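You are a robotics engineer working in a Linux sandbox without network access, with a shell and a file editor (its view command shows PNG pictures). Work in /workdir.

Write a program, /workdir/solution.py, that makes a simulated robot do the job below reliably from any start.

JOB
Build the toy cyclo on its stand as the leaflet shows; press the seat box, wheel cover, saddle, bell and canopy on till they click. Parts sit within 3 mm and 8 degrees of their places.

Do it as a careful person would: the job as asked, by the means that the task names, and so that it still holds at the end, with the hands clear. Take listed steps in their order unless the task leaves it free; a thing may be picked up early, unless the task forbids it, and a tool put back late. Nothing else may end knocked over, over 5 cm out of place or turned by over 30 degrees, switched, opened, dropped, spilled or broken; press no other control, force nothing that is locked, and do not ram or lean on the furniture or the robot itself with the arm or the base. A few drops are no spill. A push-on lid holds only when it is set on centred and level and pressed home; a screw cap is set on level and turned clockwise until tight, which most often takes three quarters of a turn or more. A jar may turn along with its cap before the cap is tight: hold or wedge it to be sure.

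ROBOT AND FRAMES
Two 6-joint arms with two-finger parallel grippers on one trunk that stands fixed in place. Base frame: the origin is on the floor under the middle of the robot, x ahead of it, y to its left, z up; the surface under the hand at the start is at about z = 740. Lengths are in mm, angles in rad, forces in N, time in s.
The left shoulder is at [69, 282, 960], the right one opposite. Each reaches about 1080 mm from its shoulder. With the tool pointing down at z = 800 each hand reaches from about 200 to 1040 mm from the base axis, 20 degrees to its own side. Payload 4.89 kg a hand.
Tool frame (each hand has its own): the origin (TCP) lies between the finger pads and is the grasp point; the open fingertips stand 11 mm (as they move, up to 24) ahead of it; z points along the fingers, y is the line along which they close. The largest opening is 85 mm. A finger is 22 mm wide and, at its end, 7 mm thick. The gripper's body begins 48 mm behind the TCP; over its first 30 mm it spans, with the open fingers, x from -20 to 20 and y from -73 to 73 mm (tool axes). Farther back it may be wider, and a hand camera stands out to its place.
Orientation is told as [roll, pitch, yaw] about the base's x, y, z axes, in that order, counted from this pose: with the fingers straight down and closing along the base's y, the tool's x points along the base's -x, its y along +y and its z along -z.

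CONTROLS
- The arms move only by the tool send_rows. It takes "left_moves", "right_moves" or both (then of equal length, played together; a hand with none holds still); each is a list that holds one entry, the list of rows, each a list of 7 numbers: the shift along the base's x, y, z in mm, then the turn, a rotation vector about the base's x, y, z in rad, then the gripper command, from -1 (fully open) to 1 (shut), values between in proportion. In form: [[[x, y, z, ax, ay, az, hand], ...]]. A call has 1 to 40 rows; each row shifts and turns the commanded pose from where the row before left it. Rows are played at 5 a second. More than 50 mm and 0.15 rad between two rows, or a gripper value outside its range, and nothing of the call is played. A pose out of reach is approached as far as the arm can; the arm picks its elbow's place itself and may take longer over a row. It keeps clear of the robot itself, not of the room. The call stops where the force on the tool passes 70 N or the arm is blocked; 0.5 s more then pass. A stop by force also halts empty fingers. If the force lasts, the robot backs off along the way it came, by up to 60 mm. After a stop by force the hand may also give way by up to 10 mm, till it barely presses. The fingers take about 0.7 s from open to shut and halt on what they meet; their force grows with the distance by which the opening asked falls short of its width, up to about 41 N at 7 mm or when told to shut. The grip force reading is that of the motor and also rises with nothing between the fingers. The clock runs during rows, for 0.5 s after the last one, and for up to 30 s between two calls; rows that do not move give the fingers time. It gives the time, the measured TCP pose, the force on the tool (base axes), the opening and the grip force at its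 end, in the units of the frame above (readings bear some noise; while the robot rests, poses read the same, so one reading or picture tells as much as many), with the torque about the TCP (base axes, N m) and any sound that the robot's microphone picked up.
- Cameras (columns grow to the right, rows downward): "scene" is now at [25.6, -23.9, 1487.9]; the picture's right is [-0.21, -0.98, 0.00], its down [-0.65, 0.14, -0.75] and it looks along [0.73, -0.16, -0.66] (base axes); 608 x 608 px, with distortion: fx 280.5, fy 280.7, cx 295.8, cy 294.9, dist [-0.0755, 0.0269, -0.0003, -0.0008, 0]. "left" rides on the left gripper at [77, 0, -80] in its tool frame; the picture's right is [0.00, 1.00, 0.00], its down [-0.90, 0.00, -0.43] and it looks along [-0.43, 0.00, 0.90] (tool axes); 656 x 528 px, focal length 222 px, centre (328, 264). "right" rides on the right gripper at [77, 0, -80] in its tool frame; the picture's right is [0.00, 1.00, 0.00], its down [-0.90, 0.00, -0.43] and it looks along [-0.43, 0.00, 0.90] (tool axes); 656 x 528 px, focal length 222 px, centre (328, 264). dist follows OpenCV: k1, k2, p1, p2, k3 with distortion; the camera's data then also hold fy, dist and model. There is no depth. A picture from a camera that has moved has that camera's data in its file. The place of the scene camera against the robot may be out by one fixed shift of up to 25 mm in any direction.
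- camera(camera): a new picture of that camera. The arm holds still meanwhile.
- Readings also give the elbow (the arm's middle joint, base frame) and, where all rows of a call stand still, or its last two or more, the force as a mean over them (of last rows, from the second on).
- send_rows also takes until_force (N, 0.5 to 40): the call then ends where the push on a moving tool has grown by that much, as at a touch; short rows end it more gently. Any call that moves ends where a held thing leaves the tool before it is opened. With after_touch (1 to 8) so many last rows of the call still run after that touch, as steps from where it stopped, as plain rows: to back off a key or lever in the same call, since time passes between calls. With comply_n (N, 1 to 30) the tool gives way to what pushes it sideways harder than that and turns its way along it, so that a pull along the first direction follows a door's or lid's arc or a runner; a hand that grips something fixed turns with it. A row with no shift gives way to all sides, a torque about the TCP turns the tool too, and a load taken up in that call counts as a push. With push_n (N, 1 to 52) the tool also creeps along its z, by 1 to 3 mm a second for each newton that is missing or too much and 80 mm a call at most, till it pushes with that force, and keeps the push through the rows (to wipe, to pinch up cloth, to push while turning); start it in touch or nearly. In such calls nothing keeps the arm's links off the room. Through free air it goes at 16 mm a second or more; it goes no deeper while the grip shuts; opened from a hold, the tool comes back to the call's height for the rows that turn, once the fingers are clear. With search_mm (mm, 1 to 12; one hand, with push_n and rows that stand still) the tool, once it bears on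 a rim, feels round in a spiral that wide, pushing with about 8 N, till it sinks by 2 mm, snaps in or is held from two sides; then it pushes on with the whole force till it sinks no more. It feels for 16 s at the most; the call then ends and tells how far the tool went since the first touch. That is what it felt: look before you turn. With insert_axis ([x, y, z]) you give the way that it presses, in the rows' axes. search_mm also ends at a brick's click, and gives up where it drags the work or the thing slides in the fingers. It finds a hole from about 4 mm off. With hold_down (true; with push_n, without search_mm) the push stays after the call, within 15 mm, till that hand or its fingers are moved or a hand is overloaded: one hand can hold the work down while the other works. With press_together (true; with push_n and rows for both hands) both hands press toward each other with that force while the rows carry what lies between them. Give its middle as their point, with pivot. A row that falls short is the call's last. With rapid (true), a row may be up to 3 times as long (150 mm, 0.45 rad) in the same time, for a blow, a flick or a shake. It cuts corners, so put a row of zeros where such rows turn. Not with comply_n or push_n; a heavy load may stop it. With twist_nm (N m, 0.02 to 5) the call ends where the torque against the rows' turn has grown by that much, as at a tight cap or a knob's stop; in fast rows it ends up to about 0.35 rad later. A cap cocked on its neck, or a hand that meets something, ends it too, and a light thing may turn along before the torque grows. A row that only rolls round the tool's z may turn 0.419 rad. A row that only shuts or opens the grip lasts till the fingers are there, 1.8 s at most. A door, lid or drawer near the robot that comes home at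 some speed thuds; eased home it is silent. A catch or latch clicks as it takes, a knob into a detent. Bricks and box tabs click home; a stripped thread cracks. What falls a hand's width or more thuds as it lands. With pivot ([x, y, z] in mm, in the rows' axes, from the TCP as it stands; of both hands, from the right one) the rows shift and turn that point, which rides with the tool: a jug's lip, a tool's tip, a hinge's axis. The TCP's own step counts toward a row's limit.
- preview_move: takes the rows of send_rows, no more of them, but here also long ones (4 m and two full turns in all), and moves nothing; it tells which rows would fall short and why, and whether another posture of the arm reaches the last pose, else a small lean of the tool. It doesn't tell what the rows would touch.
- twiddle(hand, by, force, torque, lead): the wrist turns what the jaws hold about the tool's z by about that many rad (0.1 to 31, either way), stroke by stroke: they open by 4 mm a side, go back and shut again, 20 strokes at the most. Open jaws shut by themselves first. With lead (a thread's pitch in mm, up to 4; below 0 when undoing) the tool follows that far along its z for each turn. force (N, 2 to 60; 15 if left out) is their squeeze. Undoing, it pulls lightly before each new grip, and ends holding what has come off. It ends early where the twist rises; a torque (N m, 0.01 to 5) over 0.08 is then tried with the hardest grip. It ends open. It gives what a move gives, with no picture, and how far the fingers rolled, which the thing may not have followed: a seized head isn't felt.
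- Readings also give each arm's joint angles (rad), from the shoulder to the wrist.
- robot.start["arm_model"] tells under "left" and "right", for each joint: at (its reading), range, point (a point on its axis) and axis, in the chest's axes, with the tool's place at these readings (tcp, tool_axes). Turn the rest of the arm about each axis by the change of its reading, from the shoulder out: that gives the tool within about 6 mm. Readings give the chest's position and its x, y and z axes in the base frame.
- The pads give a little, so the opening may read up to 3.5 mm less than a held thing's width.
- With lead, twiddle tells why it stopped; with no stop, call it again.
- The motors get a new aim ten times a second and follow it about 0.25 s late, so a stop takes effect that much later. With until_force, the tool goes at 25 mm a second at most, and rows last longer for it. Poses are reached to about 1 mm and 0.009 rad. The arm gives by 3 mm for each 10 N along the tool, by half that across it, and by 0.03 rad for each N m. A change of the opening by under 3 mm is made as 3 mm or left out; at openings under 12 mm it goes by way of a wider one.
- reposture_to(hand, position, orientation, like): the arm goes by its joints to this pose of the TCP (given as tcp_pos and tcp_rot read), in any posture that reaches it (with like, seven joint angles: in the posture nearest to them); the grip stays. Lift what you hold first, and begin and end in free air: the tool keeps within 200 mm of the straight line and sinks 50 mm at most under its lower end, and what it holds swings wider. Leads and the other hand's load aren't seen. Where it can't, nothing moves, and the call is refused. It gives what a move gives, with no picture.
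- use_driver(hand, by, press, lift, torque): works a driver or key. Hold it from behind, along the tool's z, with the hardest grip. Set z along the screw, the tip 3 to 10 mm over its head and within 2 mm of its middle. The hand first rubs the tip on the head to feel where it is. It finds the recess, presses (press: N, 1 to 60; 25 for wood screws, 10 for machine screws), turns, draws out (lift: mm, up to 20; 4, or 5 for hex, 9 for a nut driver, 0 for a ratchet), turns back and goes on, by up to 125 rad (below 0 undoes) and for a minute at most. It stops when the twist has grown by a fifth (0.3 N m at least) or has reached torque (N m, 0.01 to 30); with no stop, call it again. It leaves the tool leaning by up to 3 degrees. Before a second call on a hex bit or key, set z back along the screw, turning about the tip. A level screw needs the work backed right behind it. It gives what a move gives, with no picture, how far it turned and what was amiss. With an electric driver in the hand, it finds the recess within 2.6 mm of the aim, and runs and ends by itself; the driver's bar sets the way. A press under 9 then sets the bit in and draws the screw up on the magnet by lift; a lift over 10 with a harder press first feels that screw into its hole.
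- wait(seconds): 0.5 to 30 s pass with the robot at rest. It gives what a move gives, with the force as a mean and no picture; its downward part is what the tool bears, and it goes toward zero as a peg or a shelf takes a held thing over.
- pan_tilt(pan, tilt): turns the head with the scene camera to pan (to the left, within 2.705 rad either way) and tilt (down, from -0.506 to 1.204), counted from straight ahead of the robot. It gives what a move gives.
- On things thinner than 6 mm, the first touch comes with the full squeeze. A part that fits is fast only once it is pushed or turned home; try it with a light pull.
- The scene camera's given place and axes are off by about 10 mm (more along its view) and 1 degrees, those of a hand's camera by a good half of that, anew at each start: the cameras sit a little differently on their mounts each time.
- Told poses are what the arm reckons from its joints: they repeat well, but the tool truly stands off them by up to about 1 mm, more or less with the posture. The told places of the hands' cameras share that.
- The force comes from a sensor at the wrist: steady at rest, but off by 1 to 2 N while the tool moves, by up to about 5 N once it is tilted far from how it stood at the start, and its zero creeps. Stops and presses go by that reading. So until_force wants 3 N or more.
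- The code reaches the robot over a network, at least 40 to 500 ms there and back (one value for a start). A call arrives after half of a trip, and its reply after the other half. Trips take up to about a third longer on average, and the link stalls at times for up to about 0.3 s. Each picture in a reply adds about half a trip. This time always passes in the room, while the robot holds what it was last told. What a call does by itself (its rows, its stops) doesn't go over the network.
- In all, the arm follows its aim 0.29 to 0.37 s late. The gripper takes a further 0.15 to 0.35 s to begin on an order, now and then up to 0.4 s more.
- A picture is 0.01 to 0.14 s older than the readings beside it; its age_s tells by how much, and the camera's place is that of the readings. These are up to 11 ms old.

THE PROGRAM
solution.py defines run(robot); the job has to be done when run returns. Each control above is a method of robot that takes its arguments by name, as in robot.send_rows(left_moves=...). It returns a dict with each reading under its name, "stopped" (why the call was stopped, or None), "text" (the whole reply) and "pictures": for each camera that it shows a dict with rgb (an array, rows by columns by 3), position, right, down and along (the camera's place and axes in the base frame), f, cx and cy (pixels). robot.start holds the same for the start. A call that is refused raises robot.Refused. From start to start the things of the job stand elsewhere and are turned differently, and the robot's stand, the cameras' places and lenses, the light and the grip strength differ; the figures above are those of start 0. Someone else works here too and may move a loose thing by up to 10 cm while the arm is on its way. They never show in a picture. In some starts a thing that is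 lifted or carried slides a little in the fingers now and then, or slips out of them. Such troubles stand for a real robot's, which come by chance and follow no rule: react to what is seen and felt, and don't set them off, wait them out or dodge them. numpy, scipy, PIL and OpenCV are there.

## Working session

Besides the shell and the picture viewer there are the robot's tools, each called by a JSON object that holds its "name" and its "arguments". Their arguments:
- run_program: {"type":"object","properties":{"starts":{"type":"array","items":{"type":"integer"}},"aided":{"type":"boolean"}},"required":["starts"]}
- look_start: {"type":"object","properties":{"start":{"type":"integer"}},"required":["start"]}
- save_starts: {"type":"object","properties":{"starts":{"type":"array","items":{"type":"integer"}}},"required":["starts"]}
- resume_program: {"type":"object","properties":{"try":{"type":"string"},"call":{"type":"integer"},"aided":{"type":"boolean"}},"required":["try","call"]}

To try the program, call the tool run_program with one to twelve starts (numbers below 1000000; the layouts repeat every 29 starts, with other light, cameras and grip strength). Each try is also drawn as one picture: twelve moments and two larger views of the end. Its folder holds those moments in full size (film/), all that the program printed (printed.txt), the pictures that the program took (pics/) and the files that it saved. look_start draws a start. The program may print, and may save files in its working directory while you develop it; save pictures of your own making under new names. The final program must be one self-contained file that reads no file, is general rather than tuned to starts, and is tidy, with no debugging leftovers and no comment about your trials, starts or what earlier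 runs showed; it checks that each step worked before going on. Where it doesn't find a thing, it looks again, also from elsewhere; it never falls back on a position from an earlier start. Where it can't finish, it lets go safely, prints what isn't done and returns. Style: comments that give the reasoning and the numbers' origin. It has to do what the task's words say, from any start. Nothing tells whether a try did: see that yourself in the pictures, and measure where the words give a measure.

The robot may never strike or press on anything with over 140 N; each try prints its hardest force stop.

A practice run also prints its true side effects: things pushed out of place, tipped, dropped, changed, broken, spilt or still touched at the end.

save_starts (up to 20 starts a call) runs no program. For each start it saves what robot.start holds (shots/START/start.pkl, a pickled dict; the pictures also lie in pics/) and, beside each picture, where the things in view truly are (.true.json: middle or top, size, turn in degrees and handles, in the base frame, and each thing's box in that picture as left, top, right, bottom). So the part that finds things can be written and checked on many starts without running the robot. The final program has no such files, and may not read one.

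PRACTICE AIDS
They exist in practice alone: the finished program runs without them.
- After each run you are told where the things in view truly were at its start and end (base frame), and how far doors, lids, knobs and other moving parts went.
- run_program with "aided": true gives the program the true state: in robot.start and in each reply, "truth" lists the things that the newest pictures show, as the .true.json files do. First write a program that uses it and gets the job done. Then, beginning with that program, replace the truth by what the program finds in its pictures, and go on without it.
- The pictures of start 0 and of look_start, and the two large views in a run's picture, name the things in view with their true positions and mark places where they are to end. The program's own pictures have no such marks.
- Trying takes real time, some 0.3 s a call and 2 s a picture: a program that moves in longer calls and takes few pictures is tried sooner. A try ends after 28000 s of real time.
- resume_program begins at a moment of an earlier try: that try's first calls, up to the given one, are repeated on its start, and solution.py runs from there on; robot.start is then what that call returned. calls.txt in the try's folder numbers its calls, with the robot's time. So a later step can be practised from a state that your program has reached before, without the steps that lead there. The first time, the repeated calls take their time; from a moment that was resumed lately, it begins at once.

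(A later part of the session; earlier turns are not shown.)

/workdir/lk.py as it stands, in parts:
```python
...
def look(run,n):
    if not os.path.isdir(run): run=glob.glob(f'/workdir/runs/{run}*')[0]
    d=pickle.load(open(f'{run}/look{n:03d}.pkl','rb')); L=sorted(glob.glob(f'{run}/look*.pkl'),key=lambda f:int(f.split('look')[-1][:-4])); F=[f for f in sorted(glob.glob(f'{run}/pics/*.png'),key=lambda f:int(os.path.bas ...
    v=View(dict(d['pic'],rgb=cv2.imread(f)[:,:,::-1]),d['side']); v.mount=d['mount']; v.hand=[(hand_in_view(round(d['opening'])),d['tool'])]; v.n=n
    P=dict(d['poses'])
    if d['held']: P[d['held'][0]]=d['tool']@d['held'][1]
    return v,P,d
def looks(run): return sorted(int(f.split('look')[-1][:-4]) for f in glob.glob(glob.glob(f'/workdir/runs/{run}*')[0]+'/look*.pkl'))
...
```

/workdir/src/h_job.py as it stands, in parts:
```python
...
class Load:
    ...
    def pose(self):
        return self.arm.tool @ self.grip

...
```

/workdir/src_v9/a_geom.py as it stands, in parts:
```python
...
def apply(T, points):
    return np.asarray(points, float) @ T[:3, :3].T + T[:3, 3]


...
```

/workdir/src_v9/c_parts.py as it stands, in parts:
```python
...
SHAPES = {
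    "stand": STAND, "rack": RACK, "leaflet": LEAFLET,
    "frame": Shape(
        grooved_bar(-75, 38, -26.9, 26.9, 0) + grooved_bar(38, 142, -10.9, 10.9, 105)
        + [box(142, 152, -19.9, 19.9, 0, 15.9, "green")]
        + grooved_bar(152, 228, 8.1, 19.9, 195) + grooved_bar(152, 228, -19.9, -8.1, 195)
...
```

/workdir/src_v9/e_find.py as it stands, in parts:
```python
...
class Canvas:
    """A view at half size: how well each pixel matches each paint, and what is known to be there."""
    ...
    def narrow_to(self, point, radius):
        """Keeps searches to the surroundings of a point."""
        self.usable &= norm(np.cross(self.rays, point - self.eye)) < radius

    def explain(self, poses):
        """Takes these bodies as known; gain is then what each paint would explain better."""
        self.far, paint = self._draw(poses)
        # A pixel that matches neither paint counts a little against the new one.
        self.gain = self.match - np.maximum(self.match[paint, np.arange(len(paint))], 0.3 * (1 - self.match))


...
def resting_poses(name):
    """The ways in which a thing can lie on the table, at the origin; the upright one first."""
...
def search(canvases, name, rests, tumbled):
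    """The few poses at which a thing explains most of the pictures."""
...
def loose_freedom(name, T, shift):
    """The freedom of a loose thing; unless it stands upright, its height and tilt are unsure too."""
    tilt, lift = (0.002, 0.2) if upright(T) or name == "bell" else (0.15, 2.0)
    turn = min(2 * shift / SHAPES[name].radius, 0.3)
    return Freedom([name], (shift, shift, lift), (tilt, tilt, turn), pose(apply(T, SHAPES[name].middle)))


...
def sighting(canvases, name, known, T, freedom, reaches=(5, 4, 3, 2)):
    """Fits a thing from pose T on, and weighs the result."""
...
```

```bash
cd /workdir; cat src/e_find.py
```

```text
# ----------------------------------------------------------------------------
# Finding things on the table
# ----------------------------------------------------------------------------

WORK_AREA = np.array([(230, -800), (1200, 540)])  # all that the hands reach
TABLE_TOP = np.array([(-550, -360), (785, 420)])  # in the axes of the stand, which is screwed to it
SIGHTS = unit(np.array([d for d in itertools.product((-2, -1, 0, 1, 2), repeat=3) if max(map(abs, d)) == 2], float))
ON_TABLE, ANY_WAY = np.eye(6)[[0, 1, 5]], 0.6 * np.eye(6)  # the ways in which a thing can move: shift, turn
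RANDOM = np.random.default_rng(0)


def in_area(points, area):
    return ((points[..., :2] > area[0]) & (points[..., :2] < area[1])).all(-1)


class Canvas:
    """A view at half size: how well each pixel matches each paint, and what is known to be there."""

    def __init__(self, view, known):
        self.view, self.eye, self.drawn = view, view.camera[:3, 3], {}
        rows, self.columns = view.rgb.shape[0] // 2, view.rgb.shape[1] // 2
        pixels = 2.0 * np.mgrid[:self.columns, :rows].T.reshape(-1, 2)
        self.rays = view.rays(pixels)
        self.hand_far, _, self.hand_paint, _ = cast(self.eye, self.rays, view.hand)
        ground = self.eye + self.rays * ((TABLE_Z - self.eye[2]) / np.minimum(self.rays[:, 2:], -1e-3))
        self.usable = in_area(ground, WORK_AREA) & np.isinf(self.hand_far)
        if "stand" in known:  # the robot's dark base, beyond the table's edge, looks like tyres
            self.usable &= in_area(apply(inv(known["stand"]), ground), TABLE_TOP)
        bare = self.usable & np.isinf(self._draw(known)[0])
        tints = view.tints[:2 * rows:2, :2 * self.columns:2].reshape(-1, 3)
        table = self._table_tint(tints, pixels / view.centre - 1, bare if bare.sum() > 500 else np.isinf(self.hand_far))
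        self.match = self._matches(tints - table)

    @staticmethod
    def _table_tint(tints, at, bare):
        """The table is the main bright thing in view; a quadratic follows its lighting."""
        u, v = at.T
        terms = np.c_[np.ones(len(u)), u, v, u * u, u * v, v * v]
        t, b = tints[bare][::5], terms[bare][::5]
        level, bend = np.median(t[t[:, 0] >= np.median(t[:, 0])], 0), np.zeros((6, 3))
        for width in (2, 1.5, 1, 1):
            weight = np.exp(-0.5 * norm((t - level - b @ bend) / np.multiply(width, (0.08, 0.02, 0.03))) ** 2)[:, None]
            stiffness = np.diag([1e-6, 1, 1, 1, 1, 1]) * 0.002 * len(t)
            bend = np.linalg.solve(b.T @ (b * weight) + stiffness, b.T @ (weight * (t - level)))
        return level + terms @ bend

    @staticmethod
    def _matches(tints):
        """Per paint and pixel, 1 where no paint fits better, falling to 0."""
        likelihood = []
        for mean, (gloss,) in zip(TINTS, GLOSS):
            a, b = unit(mean[1:] - TINTS[PAINT["grey"], 1:] + 1e-3)
            scale = np.array([(1 / 0.27, 0, 0), np.array((0, a, b)) / gloss, np.array((0, -b, a)) / (0.012 + 0.3 * gloss)])
            miss = (tints - mean).astype(np.float32) @ scale.T.astype(np.float32)
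            likelihood.append((1 + dot(miss, miss) / 5) ** -4 / np.float32(gloss))
        return (likelihood / np.maximum(np.max(likelihood, 0), 0.02)) ** 0.7

    def _draw(self, poses):
        """Per pixel, the distance and the paint of the nearest of these bodies."""
        nearest, paint = self.hand_far, self.hand_paint
        for name, T in poses.items():
            if name not in self.drawn or self.drawn[name][0] is not T:
                far, _, painted, _ = cast(self.eye, self.rays, [(SHAPES[name], T)])
                self.drawn[name] = T, far.astype(np.float32), painted.astype(np.uint8)
            _, far, painted = self.drawn[name]
            nearest, paint = np.minimum(nearest, far), np.where(far < nearest, painted, paint)
        return nearest, paint

    def narrow_to(self, point, radius):
        """Keeps searches to the surroundings of a point."""
        self.usable &= norm(np.cross(self.rays, point - self.eye)) < radius

    def explain(self, poses):
        """Takes these bodies as known; gain is then what each paint would explain better."""
        self.far, paint = self._draw(poses)
        # A pixel that matches neither paint counts a little against the new one.
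        self.gain = self.match - np.maximum(self.match[paint, np.arange(len(paint))], 0.3 * (1 - self.match))


@functools.cache
def skin_in_sight(shape):
    """Some skin points, their paints and normals, and their areas where they show toward each of SIGHTS."""
    k = np.linspace(0, len(shape.skin) - 1, min(len(shape.skin), 320)).astype(int)
    points, areas = shape.skin[k], []
    for way in SIGHTS:
        eye = shape.middle + 3000 * way
        far = cast(eye, unit(points - eye), [(shape, np.eye(4))])[0]
        areas.append(far > norm(points - eye) - 0.5)
    areas = np.array(areas) * shape.skin_area.sum() / len(k)
    keep = (areas.max(0) > 0) & ~np.isin(shape.skin_paint[k], [PAINT[p] for p in ("cream", "spokes", "steel")])  # these tell nothing
    return points[keep], shape.skin_paint[k][keep], shape.skin_normal[k][keep], areas[:, keep]


def on_table(name, T):
    """A thing turned as at T, touching the table, with its middle over the origin."""
    shape = SHAPES[name]
    return shifted(T, -np.r_[apply(T, shape.middle)[:2], apply(T, shape.corners)[:, 2].min() - TABLE_Z])


@functools.cache
def resting_poses(name):
    """The ways in which a thing can lie on the table, at the origin; the upright one first."""
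    shape = SHAPES[name]
    hull, weight_at = ConvexHull(shape.corners), shape.weight_at
    height = -(hull.equations[:, :3] @ weight_at + hull.equations[:, 3])
    downs = [-Z]
    for k in np.argsort(height):
        down = hull.equations[k, :3]
        foot = weight_at + height[k] * down
        stable = (hull.equations[:, :3] @ foot + hull.equations[:, 3]).max() < 0.01
        if name in ROUND:
            new = all(abs((apply(same, downs) - down) @ ROUND[name]).min() > 0.2 for same in SAME_AFTER[name])
        else:
            new = all(max(apply(same, downs) @ down) < 0.9 for same in SAME_AFTER[name])
        if stable and new:
            downs.append(down)
    return [on_table(name, pose(axes=swing_onto(down, -Z))) for down in downs]


def middles(shape, poses):
    return poses[:, :3, :3] @ shape.middle + poses[:, :3, 3]


def nudged(shape, poses, shifts, turns):
    """Many poses, each turned about the shape's middle and shifted."""
    moved = poses.copy()
    moved[:, :3, :3] = Rotation.from_rotvec(turns).as_matrix() @ poses[:, :3, :3]
    moved[:, :3, 3] += middles(shape, poses) + shifts - middles(shape, moved)
    return moved


def painted_area(canvases, shape, poses):
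    """Per pose: the area (mm2, summed over the views) that it explains, and that which it shows."""
    if len(poses) > 300:  # by portions, to save memory
        return np.hstack([painted_area(canvases, shape, some) for some in np.array_split(poses, len(poses) // 300 + 1)])
    points, paints, normals, areas = skin_in_sight(shape)
    explained, shown = np.zeros(len(poses)), np.zeros(len(poses))
    for canvas in canvases:
        T = inv(canvas.view.camera) @ poses
        local = points @ T[:, :3, :3].transpose(0, 2, 1) + T[:, None, :3, 3]
        way = -np.einsum("hi,hij->hj", middles(shape, T), T[:, :3, :3])
        at = canvas.view.pixels(local)
        inside = canvas.view.inside(at)
        column, row = np.moveaxis(np.where(inside[..., None], at / 2 + 0.5, 0).astype(int), -1, 0)
        k = row * canvas.columns + column
        distance = np.sqrt(dot(local, local))
        facing = np.maximum(way @ normals.T - dot(points - shape.middle, normals), 0) / distance
        area = areas[(way @ SIGHTS.T).argmax(1)] * facing * (inside & (distance < canvas.far[k]))
        explained += dot(area, canvas.gain[paints, k])
        shown += area.sum(1)
    return explained, shown


def first_guesses(canvases, shape, rests, count, tumbled):
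    """Random poses that each put a skin point on the ray of a pixel with that point's paint."""
    points, paints, *_ = skin_in_sight(shape)
    guesses = [np.zeros((0, 4, 4))]
    for canvas, paint in itertools.product(canvases, np.unique(paints)):
        pixels, own = np.flatnonzero(canvas.usable & (canvas.gain[paint] > 0.6)), points[paints == paint]
        n = min(int(count / len(canvases) * len(own) / len(points)) + 1, 30 * len(pixels))
        if n:
            T = nudged(shape, RANDOM.choice(rests, n), 0, RANDOM.uniform(0, 2 * np.pi, (n, 1)) * Z)
            if tumbled:  # leaning on something, or lying on it
                T = nudged(shape, T, RANDOM.exponential(30, (n, 1)) * Z, RANDOM.normal(0, 0.25, (n, 3)))
            rays = canvas.rays[RANDOM.choice(pixels, n)]
            point = np.einsum("hij,hj->hi", T[:, :3, :3], RANDOM.choice(own, n)) + T[:, :3, 3]
            T[:, :3, 3] += canvas.eye + rays * (point[:, 2:] - canvas.eye[2]) / rays[:, 2:] - point
            guesses.append(T)
    guesses = np.vstack(guesses)
    return guesses[in_area(middles(shape, guesses), WORK_AREA)]


def distinct(name, poses, scores, apart, count):
    """The indices of the best poses that differ from each other in place or by 25 degrees."""
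    chosen, order, at = [], np.argsort(-scores), middles(SHAPES[name], poses)
    while len(order) and len(chosen) < count:
        best = order[0]
        chosen.append(best)
        order = order[(norm(at[order] - at[best]) > apart) | (likeness(name, poses[order], poses[best]).max(0) < 0.9)]
    return chosen


def climb(canvases, shape, poses, steps, ways):
    """Improves each pose by random steps of falling size (mm)."""
    for step in np.repeat(steps, len(ways) - 3 or 1):
        change = step * RANDOM.normal(size=(10 * len(poses), len(ways))) @ ways
        change[::10] = 0
        tries = nudged(shape, np.repeat(poses, 10, axis=0), change[:, :3], change[:, 3:] * 1.5 / shape.radius)
        scores = painted_area(canvases, shape, tries)[0].reshape(-1, 10)
        poses = tries[10 * np.arange(len(poses)) + scores.argmax(1)]
    return poses, scores.max(1)


def search(canvases, name, rests, tumbled):
    """The few poses at which a thing explains most of the pictures."""
    shape, rests, ways = SHAPES[name], np.array(rests), ANY_WAY if tumbled else ON_TABLE
    poses = first_guesses(canvases, shape, rests, 1600 * min(len(rests), 3), tumbled)
    if not len(poses):
        return []
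    reach = min(0.25 * shape.radius + 3, 30)
    poses = poses[distinct(name, poses, painted_area(canvases, shape, poses)[0], reach, 24)]
    poses, scores = climb(canvases, shape, poses, np.geomspace(reach, 3, 6), ways)
    # Most parts look much the same turned round, so the best place gets all turns and sides.
    best = poses[scores.argmax()]
    if tumbled:
        turns = nudged(shape, np.tile(best, (24, 1, 1)), 0, Rotation.create_group("O").as_rotvec() @ best[:3, :3].T)
    else:
        rest = rests[(rests[:, 2, :3] @ best[2, :3]).argmax()]
        yaws = rotvec(best[:3, :3] @ rest[:3, :3].T)[2] + np.tile(np.arange(4) * np.pi / 2, len(rests))
        turns = nudged(shape, np.repeat(rests, 4, axis=0), apply(best, shape.middle) * (1, 1, 0), np.outer(yaws, Z))
    poses = np.vstack([poses[distinct(name, poses, scores, reach, 6)], turns])
    poses, scores = climb(canvases, shape, poses, np.geomspace(0.7 * reach, 0.7, 10), ways)
    least = scores.max() - 0.3 * abs(scores.max())
    return [poses[k] for k in distinct(name, poses, scores, reach, 6 if tumbled else 4) if scores[k] > least]


def search_between_pads(canvas, name, T, tool, down):
    """The few poses at which a part that may have slid from T in the fingers explains most of a picture."""
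    shape, (x, y, z) = SHAPES[name], tool[:3, :3].T
    sunk = np.array([shifted(T, by * down) for by in np.arange(2, 26, 0.5)])  # farther, it would have left the pads
    turns = RANDOM.normal(0, 0.12, (600, 1)) * y
    shifts = RANDOM.uniform((-12, -6), (12, 26), (600, 2)) @ (np.cross(y, down), down)
    poses = nudged(shape, np.tile(T, (600, 1, 1)), shifts + np.cross(turns, apply(T, shape.middle) - tool[:3, 3]), turns)
    poses = poses[distinct(name, poses, painted_area([canvas], shape, poses)[0], 5, 8)]
    ways = np.array([np.r_[x, 0, 0, 0], np.r_[z, 0, 0, 0], np.r_[0, 0, 0, 0.5 * y]])
    poses, scores = climb([canvas], shape, poses, np.geomspace(2.5, 0.5, 6), ways)
    return [*sunk[distinct(name, sunk, painted_area([canvas], shape, sunk)[0], 3, 2)], *poses[distinct(name, poses, scores, 4, 2)]]


def upright(T):
    return T[2, 2] > 0.9995


def floor_under(name, T, known):
    """How far above the table lies the surface under a thing's middle."""
    shape = SHAPES[name]
    points = np.vstack([apply(U, SHAPES[other].points) for other, U in known.items()])
    middle, reach = apply(T, shape.middle), 0.3 * shape.radius
    return within(points, middle - (reach, reach, np.inf), middle + (reach, reach, 0))[:, 2].max(initial=TABLE_Z) - TABLE_Z


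def loose_freedom(name, T, shift):
    """The freedom of a loose thing; unless it stands upright, its height and tilt are unsure too."""
    tilt, lift = (0.002, 0.2) if upright(T) or name == "bell" else (0.15, 2.0)
    turn = min(2 * shift / SHAPES[name].radius, 0.3)
    return Freedom([name], (shift, shift, lift), (tilt, tilt, turn), pose(apply(T, SHAPES[name].middle)))


def misfit(name, T, known):
    """By how many mm a thing would sink into the table or into other things, or float above them."""
    shape = SHAPES[name]
    gaps = [clearance(shape.solids, T, apply(U, SHAPES[other].points)) for other, U in known.items()]
    return abs(min([apply(T, shape.corners)[:, 2].min() - TABLE_Z] + gaps))


class Sighting(NamedTuple):
    pose: np.ndarray
    area: float  # that it explains, mm2
    paint_share: float  # of the area that it shows
    support: Support

    @property
    def plausible(self):
        """A thing shows 0.4 to 0.95 of its paint and 0.35 to 0.95 of its borders; by chance both stay under 0.3."""
        borders, share = self.support.borders, self.support.share
        return borders > 100 and share > 0.55 or borders > 15 and min(self.paint_share, share) > 0.22 and (
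            share > 0.42 or self.paint_share + share > 0.9)


def sighting(canvases, name, known, T, freedom, reaches=(5, 4, 3, 2)):
    """Fits a thing from pose T on, and weighs the result."""
    for canvas in canvases:
        canvas.explain(known)
    poses, support = fit([canvas.view for canvas in canvases], {**known, name: T}, [freedom], reaches)
    explained, shown = np.ravel(painted_area(canvases, SHAPES[name], poses[name][None]))
    return Sighting(poses[name], explained, explained / max(shown, 1), support[name])


def find(canvases, name, known, rests, tumbled=False, expected=()):
    """The best sighting of a thing, or None. Of about equal ones the expected, or else an upright one, wins."""
    for canvas in canvases:
        canvas.explain(known)
    askew = search(canvases, name, rests, True) if tumbled else []
    guesses = [*expected, *askew * (name != "bell")]  # the bell is too small to lean, and too glossy to show a tilt
    for floor in {0, *(floor_under(name, T, known) for T in askew[:1])}:
        for sides in (rests[:1], rests[1:]) if tumbled else [rests]:
            guesses += search(canvases, name, [shifted(T, floor * Z) for T in sides], False)
    found = [sighting(canvases, name, known, T, loose_freedom(name, T, 5)) for T in guesses]
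    if not found:
        return None
    most_area, most_evidence = max(max(s.area for s in found), 1), max(max(s.support.evidence for s in found), 10)
    merits = [2 * s.area / most_area + s.support.evidence / most_evidence
              + (0.2 if k < len(expected) else 0.1 * upright(s.pose) - (s.support.borders < 10))
              - (0.1 * np.clip(misfit(name, s.pose, known) - 2, 0, 8) if tumbled else 0) for k, s in enumerate(found)]
    return found[np.argmax(merits)]
```

```bash
cd /workdir; cat src/d_vision.py src/b_paint.py; cat lk.py tv.py
```

```text
# ----------------------------------------------------------------------------
# Pictures and edge fitting
# ----------------------------------------------------------------------------

def tint(rgb):
    """Log brightness and two log colour ratios: light and colour cast only add to them."""
    r, g, b = np.moveaxis(np.log(np.asarray(rgb, np.float32) + 12), -1, 0)
    return np.stack([(r + g + b) / 3, r - g, g - b], -1)


GAMMA = 2.2  # of the pictures; edges blur in linear light
EDGE_WEIGHTS = np.array([0.45, 1.3, 1.0], np.float32)  # shadows change brightness, not colour
CREASE_STEP = (0.12, 0, 0)  # two faces of one paint differ by about a quarter in brightness
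# What lies behind a border may be in the thing's shadow: its loss of log brightness, and the trust in that.
SHADES = ((0, 1), (0.35, 0.8), (0.7, 0.8))


class View:
    """One picture with its camera. mount: told camera axes -> true ones."""

    def __init__(self, picture, side=None):
        self.rgb = picture["rgb"]
        self.light = 255 * (self.rgb.astype(np.float32) / 255) ** GAMMA
        self.tints = tint(cv2.GaussianBlur(self.rgb.astype(np.float32), (0, 0), 0.7))
        axes = np.array([picture["right"], picture["down"], picture["along"]]).T
        self.told = pose(picture["position"], Rotation.from_matrix(axes).as_matrix())
        self.f = np.array([picture["f"], picture.get("fy", picture["f"])])
        self.centre = np.array([picture["cx"], picture["cy"]]) - 0.5
        self.dist = np.array(picture.get("dist", np.zeros(5)), float)
        self.side, self.mount, self.hand = side, np.eye(4), []

    @property
    def camera(self):
        return self.told @ self.mount

    def pixels(self, local):
        """Pixels of points given in the camera's axes."""
        xy = local[..., :2] / np.maximum(local[..., 2:], 1e-3)
        if self.dist.any():
            k1, k2, p1, p2, k3 = self.dist
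            x, y = xy[..., 0], xy[..., 1]
            r2 = np.minimum(x * x + y * y, 4.0)
            radial = 1 + r2 * (k1 + r2 * (k2 + r2 * k3))
            xy = np.stack([x * radial + 2 * p1 * x * y + p2 * (r2 + 2 * x * x),
                           y * radial + 2 * p2 * x * y + p1 * (r2 + 2 * y * y)], -1)
        return xy * self.f + self.centre

    def project(self, points):
        return self.pixels(apply(inv(self.camera), points))

    def rays(self, pixels):
        xy = (pixels - self.centre) / self.f
        if self.dist.any():
            xy = cv2.undistortPoints(xy.reshape(-1, 1, 2), np.eye(3), self.dist).reshape(xy.shape)
        return unit(np.c_[xy, np.ones(len(xy))]) @ self.camera[:3, :3].T

    def inside(self, pixels, margin=3):
        size = np.array(self.rgb.shape[1::-1])
        return ((pixels > margin) & (pixels < size - 1 - margin)).all(-1)


def sample(image, pixels):
    pixels = pixels.astype(np.float32)
    return cv2.remap(image, pixels[..., 0], pixels[..., 1], cv2.INTER_LINEAR,
                     borderMode=cv2.BORDER_REPLICATE)


def outline(view, shape, T, others, spacing=2.5):
    """The visible borders that a shape would show at pose T.

    Gives per border point: its place on the shape, the way across it in the
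    picture (toward the farther side), the step in tint that is due there, and
    whether it is a mere crease between like paints, which shows by its shading alone.
    """
    to_camera = inv(view.camera) @ T
    eye = inv(to_camera)[:3, 3]
    sight = shape.edge_point - eye
    front_a, front_b = dot(shape.edge_face_a, sight) < 0, dot(shape.edge_face_b, sight) < 0
    bend = dot(shape.edge_face_a, shape.edge_face_b)
    rim = front_a != front_b
    k = np.flatnonzero(rim | (front_a & front_b & (bend < 0.8)))
    points, way = shape.edge_point[k], shape.edge_way[k]
    local = apply(to_camera, points)
    at = view.pixels(local)
    along = view.pixels(apply(to_camera, points + 0.1 * way)) - at
    # A rounded edge shows its rim a little inside of the sharp one.
    faces = shape.edge_face_a[k] + shape.edge_face_b[k]
    out = unit(np.cross(way, sight[k]))
    out *= np.sign(dot(out, faces))[:, None]
    points = points + (rim[k] * shape.edge_bevel[k])[:, None] * (out - faces / (1 + bend[k])[:, None])
    # Thin the samples out to one for every few pixels of border.
    share = np.minimum(norm(along) * 10 * shape.edge_length[k] / spacing, 1)
    keep = (local[:, 2] > 15) & view.inside(at) & (k * 0.618034 % 1 < share)
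    points, at, along, distance = points[keep], at[keep], unit(along[keep]), norm(local[keep])
    across = np.c_[-along[:, 1], along[:, 0]]
    if not len(points):
        return points, across, points, np.zeros(0, bool)
    rays = view.rays(np.vstack([at + d * across for d in (-2.2, -0.9, 0, 0.9, 2.2)]))
    far, owner, paint, normal = cast(view.camera[:3, 3], rays, [(shape, T)] + others + view.hand)
    far, owner, paint, normal = far.reshape(5, -1), owner.reshape(5, -1), paint.reshape(5, -1), normal.reshape(5, -1, 3)
    due = (TINTS[paint[3]] - TINTS[paint[1]]) * EDGE_WEIGHTS
    crease = norm(due) < 0.1
    way = np.where(far[3] >= far[1], 1, -1)[:, None]
    across, due = way * across, way * due
    due[crease] = CREASE_STEP
    keep = ((far[2] > distance - 2) & (paint[0] == paint[1]) & (paint[3] == paint[4])
            & ((owner[1] == 0) | (owner[3] == 0)) & (paint != PAINT["hand"]).all(0)
            & ~(crease & (dot(normal[1], normal[3]) > 0.6)))
    return points[keep], across[keep], due[keep], crease[keep]


def find_edges(view, at, across, due, crease, reach):
    """Searches across each border point for its step: pixel and clearness (0 to 1)."""
    t = np.arange(-reach - 1, reach + 1.01, 0.5)
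    profile = sample(view.tints, at[:, None] + t[:, None] * across[:, None]) * EDGE_WEIGHTS
    step = profile[:, 4:] - profile[:, :-4]
    t = t[2:-2]
    response = 0
    for shade, trust in SHADES:
        shaded = due - np.outer(~crease, shade * EDGE_WEIGHTS[0] * X)
        along = dot(step, unit(shaded)[:, None])
        along[crease] = np.abs(along[crease])  # either face may be the brighter one
        along *= np.clip(along / (norm(step) + 1e-6), 0, 1)  # steps of another colour count less
        response = np.maximum(response, trust * along / (0.5 * np.maximum(norm(shaded), CREASE_STEP[0])[:, None]))
    strength = np.minimum(response, 1.5)
    peak = np.zeros_like(response, bool)
    peak[:, 1:-1] = (response[:, 1:-1] >= response[:, :-2]) & (response[:, 1:-1] > response[:, 2:])
    score = np.where(peak, strength * np.exp(-0.5 * (t / reach) ** 2), 0)
    best = score.argmax(1)
    clear = np.where(score.max(1) > 0, np.clip(strength[np.arange(len(at)), best], 0, 1), 0)
    found = at + t[best][:, None] * across
    # The logarithm draws a blurred edge to its dark side, so the fine place is the
    # centroid of the step in the plain values, with brightness again counting less.
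    u = np.arange(-2, 2.01, 0.5)
    for _ in range(2):
        values = sample(view.light, found[:, None] + u[:, None] * across[:, None])
        rise = values[:, -2:].mean(1) - values[:, :2].mean(1)
        grey = unit(values.mean(1))
        rise -= (0.85 * ~crease * dot(rise, grey))[:, None] * grey
        slope = np.maximum(dot(np.diff(values, axis=1), rise[:, None]), 0) ** 2
        found += (slope @ (u[1:] - 0.25) / (slope.sum(1) + 1e-6))[:, None] * across
    return found, clear


class Freedom:
    """A rigid motion that a fit may give to the named bodies, or to the cameras of some views.

    shift and turn are the spreads expected along and about the frame's axes.
    """

    def __init__(self, moves, shift, turn, frame=None):
        self.moves, self.frame = moves, frame
        self.spread = np.r_[np.broadcast_to(shift, 3), np.broadcast_to(turn, 3)] + 1e-6
        self.amount = np.zeros(6)

    @property
    def motion(self):
        return pose(self.amount[:3], rot(self.amount[3:]))


class Support:
    """How well the pictures bear out a body's borders."""

    def __init__(self):
        self.borders = self.matched = self.evidence = 0.0

    def add(self, matched, crease):
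        self.borders += (~crease).sum()
        self.matched += matched[~crease].sum()
        self.evidence += (matched - 0.4).sum()  # by chance, some 0.2 to 0.3 of the points match

    @property
    def share(self):
        return self.matched / max(self.borders, 1)


def fit(views, poses, freedoms, reaches=(6, 3, 2)):
    """Moves bodies and cameras till the bodies' borders lie on the pictures' edges.

    Gives the new poses and the support of each body that was free. reaches are the
    pixels searched on either side of a border in each round.
    """
    start, poses, mounts = poses, dict(poses), [view.mount for view in views]
    cameras_free = any(f.frame is None for f in freedoms)
    names = [n for n in poses if cameras_free or any(n in f.moves for f in freedoms)]
    spread = np.concatenate([f.spread for f in freedoms])
    for reach in reaches:
        borders = []
        for view, name in itertools.product(views, names):
            others = [(SHAPES[n], T) for n, T in poses.items() if n != name]
            points, across, due, crease = outline(view, SHAPES[name], poses[name], others)
            if len(points) > 3:
                at = view.project(apply(poses[name], points))
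                borders.append((view, name, points, across, crease, *find_edges(view, at, across, due, crease, reach)))
        for _ in range(4):
            amounts = np.concatenate([f.amount for f in freedoms])
            normal, pull = np.diag(spread ** -2), amounts / spread ** 2
            support = {name: Support() for name in names}
            for view, name, points, across, crease, found, clear in borders:
                world = apply(poses[name], points)
                local = apply(inv(view.camera), world)
                miss = dot(view.pixels(local) - found, across)
                slope = across * view.f / local[:, 2:]
                slope = np.c_[slope, -dot(slope, local[:, :2]) / local[:, 2]] @ view.camera[:3, :3].T
                jacobian = np.zeros((len(miss), len(spread)))
                for k, f in enumerate(freedoms):
                    if name in f.moves or view in f.moves:
                        frame, sign = (view.camera, -1) if f.frame is None else (f.frame, 1)
                        lever = np.cross(world - frame[:3, 3], slope)
                        jacobian[:, 6 * k:6 * k + 6] = sign * np.c_[slope @ frame[:3, :3], lever @ frame[:3, :3]]
                # An edge is found to 0.4 px; those of one body in one picture share an error of 0.06 px and 0.05 mm.
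                weight = clear ** 2 * np.where(crease, 0.3, 1) / (1 + (miss / (0.25 * reach)) ** 2)
                weight /= 0.4 ** 2 + (0.06 ** 2 + (0.05 * view.f[0] / local[:, 2]) ** 2) * len(miss)
                normal += jacobian.T @ (jacobian * weight[:, None])
                pull += jacobian.T @ (weight * miss)
                support[name].add(clear * np.exp(-0.5 * (miss / 0.8) ** 2), crease)
            for f, change in zip(freedoms, np.linalg.solve(normal, pull).reshape(-1, 6)):
                f.amount = f.amount - change
            for name in names:
                poses[name] = start[name]
                for f in freedoms:
                    if name in f.moves:
                        poses[name] = f.frame @ f.motion @ inv(f.frame) @ poses[name]
            for view, mount in zip(views, mounts):
                view.mount = functools.reduce(np.matmul, [f.motion for f in freedoms if view in f.moves], mount)
    return poses, support


# How each paint differs from the table top in a picture: in log brightness, log red/green
# and log green/blue (medians over the kit), and how far gloss spreads it toward plain grey.
PAINTS = {
    "table": (-0.08, 0.0, 0.0, 0.03), "green": (-0.73, -0.5, 0.09, 0.16), "blue": (-0.53, -0.38, -0.53, 0.13),
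    "red": (-0.65, 0.7, -0.05, 0.24), "yellow": (-0.53, 0.15, 0.85, 0.18), "gold": (-0.69, 0.21, 0.74, 0.25),
    "orange": (-0.64, 0.45, 0.51, 0.14), "wood": (-0.41, 0.11, 0.2, 0.06), "brown": (-1.0, 0.17, -0.06, 0.11),
    "grey": (-0.5, -0.04, -0.12, 0.04), "black": (-1.3, -0.03, -0.12, 0.05), "cream": (-0.05, 0.0, 0.0, 0.03),
    "steel": (-0.45, -0.02, -0.08, 0.04), "paper": (0.15, -0.03, -0.12, 0.04), "hand": (-1.3, -0.03, -0.12, 0.05),
    "spokes": (-0.3, 0.0, 0.0, 0.03),
}
PAINT = {name: index for index, name in enumerate(PAINTS)}
TINTS, GLOSS = np.split(np.array(list(PAINTS.values())), [3], axis=1)
# lk.py run n1 n2 ... : overlay of the model on saved looks (env S scale, C crop or P part, N columns, RAW)
from dev import *
def look(run,n):
    if not os.path.isdir(run): run=glob.glob(f'/workdir/runs/{run}*')[0]
    d=pickle.load(open(f'{run}/look{n:03d}.pkl','rb')); L=sorted(glob.glob(f'{run}/look*.pkl'),key=lambda f:int(f.split('look')[-1][:-4])); F=[f for f in sorted(glob.glob(f'{run}/pics/*.png'),key=lambda f:int(os.path.basename(f).split('_')[0])) if '/000_' not in f and 'scene' not in f]; f=F[len(F)-len(L)+L.index(f'{run}/look{n:03d}.pkl')]
    v=View(dict(d['pic'],rgb=cv2.imread(f)[:,:,::-1]),d['side']); v.mount=d['mount']; v.hand=[(hand_in_view(round(d['opening'])),d['tool'])]; v.n=n
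    P=dict(d['poses'])
    if d['held']: P[d['held'][0]]=d['tool']@d['held'][1]
    return v,P,d
def looks(run): return sorted(int(f.split('look')[-1][:-4]) for f in glob.glob(glob.glob(f'/workdir/runs/{run}*')[0]+'/look*.pkl'))
def zoom(v,P,name,size=440,raw=False,T=None):
    T=P[name] if T is None else T
    px=v.project(apply(T,SHAPES[name].corners)); c=(px.min(0)+px.max(0))/2; h=max((px.max(0)-px.min(0)).max()/2*1.25,20); S=size/(2*h)
    M=np.array([[S,0,size/2-S*c[0]],[0,S,size/2-S*c[1]]]); im=cv2.warpAffine((255*(v.rgb[:,:,::-1]/255)**0.8).astype('u1'),M,(size,size),flags=cv2.INTER_CUBIC)
    if not raw:
        pts,ac,due,cr=outline(v,SHAPES[name],T,[(SHAPES[m],U) for m,U in P.items() if m!=name])
        for p,k in zip(v.project(apply(T,pts))@M[:,:2].T+M[:,2],cr): cv2.circle(im,(int(round(p[0])),int(round(p[1]))),1,(255,255,0) if k else (255,0,255),-1)
    cv2.putText(im,str(v.n),(5,20),0,0.7,(0,255,0),2); return im
if __name__=='__main__':
    ims=[]; S=float(os.environ.get('S',1)); crop=eval(os.environ.get('C','(0,0,656,450)'))
    for n in map(int,sys.argv[2:]):
        v,P,d=look(sys.argv[1],n)
        if os.environ.get('P'):
            name=os.environ['P']; T=P.get(name); 
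            if T is None: T=last
            last=T; ims.append(zoom(v,P,name,raw=bool(os.environ.get('RAW')),T=T)); continue
        im=overlay(v,P if not os.environ.get('RAW') else {},S,crop).copy(); cv2.putText(im,str(n),(5,20),0,0.7,(0,255,0),2); ims.append(im)
    cv2.imwrite('v/a.png',tile(ims,int(os.environ.get('N',3))))
# top view of a state: tv.py run call [part]
from dev import *
class R: pass
def job(run,n):
    r=R(); r.start=pickle.load(open('shots/3/start.pkl','rb')); j=Job(r)
    st=pickle.load(open(glob.glob(f'runs/{run}*')[0]+f'/state{n:03d}.pkl','rb'))
    for k in ('poses','table','placed','clicked','sagging','lost','presses'): setattr(j,k,st[k])
    return j
def top(P,centre,half=160,size=560,hands=()):
    im=np.full((size,size,3),235,'u1'); s=size/(2*half)
    px=lambda p:np.c_[size/2-(p[:,1]-centre[1])*s,size/2-(p[:,0]-centre[0])*s].astype(np.int32)
    items=[(apply(T,so.corners),so.paint) for n,T in P.items() for so in SHAPES[n].solids]
    for c,paint in sorted(items,key=lambda c:c[0][:,2].max()):
        t=TINTS[PAINT[paint]]; b=np.exp(t[0])*200; col=np.clip([b*np.exp(-t[1]/3-2*t[2]/3),b*np.exp(-t[1]/3+t[2]/3),b*np.exp(2*t[1]/3+t[2]/3)],0,255)
        h=cv2.convexHull(px(c)); cv2.fillConvexPoly(im,h,col.tolist()); cv2.polylines(im,[h],True,(60,60,60))
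    for T,op in hands:
        for so in hand_solids(round(op),False): cv2.polylines(im,[cv2.convexHull(px(apply(T,so.corners)))],True,(255,0,255))
    return im
if __name__=='__main__':
    ims=[]
    for a in sys.argv[1:]:
        run,n,part=a.split(','); j=job(run,int(n)); ims.append(top(j.poses,apply(j.poses[part],SHAPES[part].middle)))
    cv2.imwrite('v/a.png',tile(ims,3))
```

```bash
cd /workdir; python3 -c "
from lk import *
print([n for n in looks('046_start121') if n>375 and n<440])"; rm -f v/a.png; RAW=1 P=bell N=4 python3 lk.py 046_start121 383 386 401 404 411 414 418 421 2>&1 | tail -3
```

```text
[380, 383, 386, 394, 396, 398, 401, 404, 412, 415, 422, 425, 430, 433, 438]
    d=pickle.load(open(f'{run}/look{n:03d}.pkl','rb')); L=sorted(glob.glob(f'{run}/look*.pkl'),key=lambda f:int(f.split('look')[-1][:-4])); F=[f for f in sorted(glob.glob(f'{run}/pics/*.png'),key=lambda f:int(os.path.basename(f).split('_')[0])) if '/000_' not in f and 'scene' not in f]; f=F[len(F)-len(L)+L.index(f'{run}/look{n:03d}.pkl')]
                  ~~~~^^^^^^^^^^^^^^^^^^^^^^^^^^^^^^^
FileNotFoundError: [Errno 2] No such file or directory: '/workdir/runs/046_start121/look411.pkl'
```

```bash
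cd /workdir; rm -f v/a.png; RAW=1 P=bell N=4 python3 lk.py 046_start121 383 386 394 396 398 401 404 422 2>&1 | tail -3
```

```text
(no output)
```

View /workdir/v/a.png

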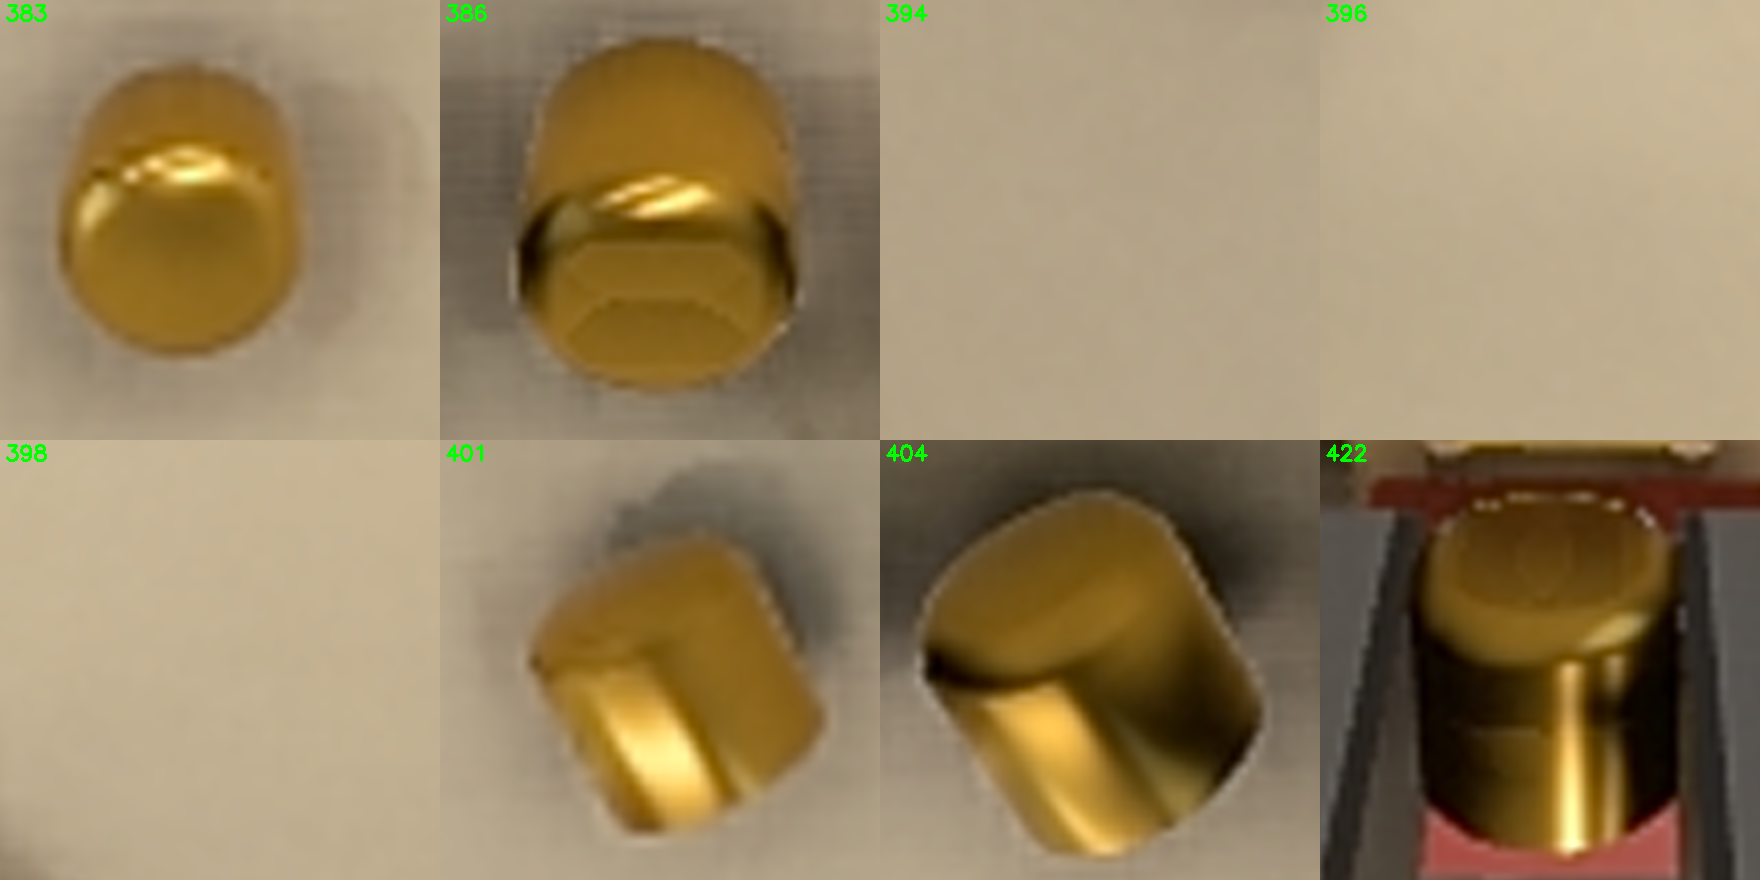

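```bash
cd /workdir; cat dev.py | head -40; cat > t43.py <<'EOF'
from lk import *
run=sys.argv[1]
for group in eval(sys.argv[2]):
    L=[look(run,n) for n in group]; P={k:T for k,T in L[0][1].items() if k!='bell'}; truth=L[-1][2]['truth']['bell']
    cs=[Canvas(v,P) for v,_,_ in L]
    for c in cs: c.narrow_to(np.array(truth['centre']),30); c.explain(P)
    print(group,truth['centre'],truth['tilt'],truth['yaw'])
    for k,rest in enumerate(resting_poses('bell')):
        for T in search(cs,'bell',[rest],False):
            s=sighting(cs,'bell',P,T,loose_freedom('bell',T,5))
            print('   rest',k,'axis',s.pose[:3,2].round(2),'mid',apply(s.pose,SHAPES['bell'].middle).round(1),f'area {s.area:.0f} {s.paint_share:.2f} sup {s.support.share:.2f}/{s.support.borders:.0f} ev {s.support.evidence:.1f}')
EOF
python3 t43.py 046_start121 "[(394,396,398),(401,),(404,),(401,404),(383,),(386,)]"
```

```text
import pickle,glob,json,sys,os,time
for _f in sorted(glob.glob('/workdir/src/[a-y]_*.py')): exec(compile(open(_f).read(),_f,'exec'))
np.set_printoptions(precision=2,suppress=True,linewidth=170)
def loadview(f):
    d=pickle.load(open(f,'rb')); side,p=list(d['pictures'].items())[0]
    v=View(p,side); v.d=d; v.name=os.path.basename(f)[:-4]; return v
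def tile(ims,cols):
    h=max(i.shape[0] for i in ims); w=max(i.shape[1] for i in ims)
    ims=[np.pad(i,((0,h-i.shape[0]),(0,w-i.shape[1]),(0,0))) for i in ims]
    while len(ims)%cols: ims.append(np.zeros_like(ims[0]))
    return np.vstack([np.hstack(ims[i:i+cols]) for i in range(0,len(ims),cols)])
def yawpose(x,y,z,deg): return pose((x,y,z),rot(Z*deg*DEG))
def survey(s):
    out,te,ts=pickle.load(open(f'/workdir/runs/008_start{s}/survey.pkl','rb'))
    views=[]
    for side,p,tool,op in out:
        v=View(p,side); v.hand=[(hand_in_view(round(op)),tool)]; views.append(v)
    return views,te
def truth_poses(te):
    P={}
    for n,t in te.items():
        n={'cyclo frame':'frame'}.get(n,n); c=np.array(t['centre']); R=rot(Z*t['yaw']*DEG)
        if n=='leaflet':
            R=rot(Z*(t['yaw']-90)*DEG); P[n]=pose(np.r_[c[:2],740]+R@(96.5,0,0),R); continue
        if n=='saddle' and t['tilt']>45: continue
        if n in('single wheel','pedal crank','front wheel pair'): P[n]=pose(c,R@rot(-15*DEG*Y)); continue
        m=SHAPES[n].middle
        P[n]=pose(np.r_[c[:2],740]-R@(m[0],m[1],0),R)
    if 'single wheel' in P: P['rack']=yawpose(*P['single wheel'][:2,3],740,-90)
    return P
def overlay(v,poses,S=1,crop=None,names=None):
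    im=cv2.resize(v.rgb[:,:,::-1].clip(0,255).astype('u1'),None,fx=S,fy=S,interpolation=cv2.INTER_CUBIC)
    for n,T in poses.items():
        if names and n not in names: continue
        pts,ac,due,cr=outline(v,SHAPES[n],T,[(SHAPES[m],U) for m,U in poses.items() if m!=n])
        for p,c in zip((v.project(apply(T,pts))+0.5)*S,cr):
            x,y=int(p[0]),int(p[1]); im[y:y+1+(S>2),x:x+1+(S>2)]=(255,255,0) if c else (255,0,255)
    if crop is not None: im=im[int(crop[1]*S):int(crop[3]*S),int(crop[0]*S):int(crop[2]*S)]
    return im
def show(T): return f"{np.round(T[:3,3],1)} {np.round(Rotation.from_matrix(T[:3,:3]).as_euler('xyz',degrees=True),1)}"
(394, 396, 398) [399.0, -401.0, 749.0] 90 -95.0
   rest 0 axis [0. 0. 1.] mid [ 399.5 -400.1  748.3] area 633 0.74 sup 0.68/142 ev 40.0
   rest 1 axis [ 0. -0. -1.] mid [ 398.9 -400.5  748.1] area 665 0.74 sup 0.70/104 ev 31.0
   rest 2 axis [ 0.99 -0.11 -0.  ] mid [ 399.9 -400.3  748.9] area 632 0.75 sup 0.89/76 ev 36.3
   rest 2 axis [-0.09 -1.   -0.  ] mid [ 398.9 -401.1  748.9] area 643 0.73 sup 0.80/83 ev 32.2
   rest 2 axis [ 0.09  1.   -0.  ] mid [ 399.  -399.4  748.9] area 647 0.72 sup 0.78/91 ev 33.7
   rest 2 axis [-1.    0.06  0.  ] mid [ 398.6 -400.2  748.9] area 619 0.73 sup 0.70/79 ev 23.9
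(401,) [399.0, -401.0, 749.0] 90 -95.0
   rest 0 axis [-0. -0.  1.] mid [ 396.8 -400.9  748.2] area 224 0.76 sup 0.50/61 ev 6.3
   rest 1 axis [-0.  0. -1.] mid [ 398.9 -401.   748.2] area 236 0.79 sup 0.43/56 ev -1.0
   rest 2 axis [-0.99  0.12 -0.  ] mid [ 397.1 -400.5  748.9] area 232 0.77 sup 0.79/53 ev 19.8
   rest 2 axis [-0.  1. -0.] mid [ 398.2 -399.7  748.9] area 236 0.82 sup 0.73/50 ev 14.1
   rest 2 axis [ 0.99 -0.1   0.  ] mid [ 399.4 -400.7  748.9] area 221 0.72 sup 0.83/42 ev 18.0
   rest 2 axis [-0.04 -1.   -0.  ] mid [ 398.  -401.8  748.9] area 224 0.82 sup 0.67/39 ev 10.7
(404,) [399.0, -401.0, 749.0] 90 -95.0
   rest 0 axis [-0. -0.  1.] mid [ 396.3 -401.1  748.2] area 241 0.78 sup 0.44/88 ev 3.4
   rest 1 axis [ 0.  0. -1.] mid [ 399.3 -400.5  748.2] area 213 0.69 sup 0.33/85 ev -10.5
   rest 2 axis [-0.99  0.1  -0.  ] mid [ 396.7 -400.6  748.9] area 254 0.83 sup 0.62/78 ev 18.3
   rest 2 axis [ 0.99 -0.1   0.  ] mid [ 399.5 -400.8  748.9] area 253 0.82 sup 0.67/77 ev 20.9
   rest 2 axis [0.07 1.   0.  ] mid [ 399.5 -400.7  748.9] area 224 0.78 sup 0.38/80 ev -3.8
   rest 2 axis [ 0.74 -0.68  0.  ] mid [ 399.  -402.4  748.9] area 227 0.73 sup 0.17/82 ev -18.8
(401, 404) [399.0, -401.0, 749.0] 90 -95.0
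   rest 0 axis [ 0. -0.  1.] mid [ 396.5 -400.8  748.2] area 466 0.77 sup 0.37/150 ev -4.3
   rest 1 axis [ 0.  0. -1.] mid [ 399.2 -400.6  748.2] area 434 0.71 sup 0.38/143 ev -9.3
   rest 2 axis [-0.99  0.11 -0.  ] mid [ 397.  -400.5  749. ] area 482 0.79 sup 0.65/132 ev 32.2
   rest 2 axis [ 0.99 -0.11  0.  ] mid [ 399.4 -400.7  748.9] area 470 0.77 sup 0.78/121 ev 46.5
   rest 2 axis [ 0.03  1.   -0.  ] mid [ 398.3 -399.7  748.9] area 447 0.78 sup 0.43/127 ev -1.9
   rest 2 axis [-0.19  0.98 -0.  ] mid [ 397.1 -400.3  749. ] area 433 0.73 sup 0.32/132 ev -18.8
(383,) [431.0, -358.0, 748.0] 0 -117.0
   rest 0 axis [ 0. -0.  1.] mid [ 431.4 -358.6  748.2] area 259 0.88 sup 0.90/62 ev 30.9
   rest 1 axis [-0.  0. -1.] mid [ 430.3 -356.8  748.2] area 254 0.85 sup 0.83/54 ev 19.9
   rest 2 axis [ 0.28 -0.96 -0.  ] mid [ 431.7 -358.3  748.9] area 232 0.77 sup 0.65/53 ev 12.0
   rest 2 axis [-0.7   0.72  0.  ] mid [ 429.7 -357.   748.9] area 242 0.79 sup 0.54/45 ev 6.2
   rest 2 axis [ 0.83 -0.56 -0.  ] mid [ 431.4 -358.6  748.9] area 233 0.77 sup 0.72/49 ev 15.5
   rest 2 axis [-0.79 -0.61  0.  ] mid [ 431.1 -358.6  748.9] area 222 0.84 sup 0.58/38 ev 6.7
(386,) [431.0, -358.0, 748.0] 0 -117.0
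   rest 0 axis [ 0. -0.  1.] mid [ 431.2 -358.6  748.2] area 285 0.93 sup 0.82/84 ev 34.9
   rest 1 axis [ 0. -0. -1.] mid [ 429.6 -356.4  748.2] area 269 0.87 sup 0.60/83 ev 11.8
   rest 2 axis [ 0.48 -0.88 -0.  ] mid [ 431.2 -358.1  748.9] area 266 0.85 sup 0.70/81 ev 24.8
   rest 2 axis [-0.53  0.85  0.  ] mid [ 429.7 -355.7  748.9] area 248 0.80 sup 0.59/78 ev 14.8
   rest 2 axis [-0.83 -0.55  0.  ] mid [ 430.1 -357.9  748.9] area 241 0.91 sup 0.35/54 ev -2.6
```

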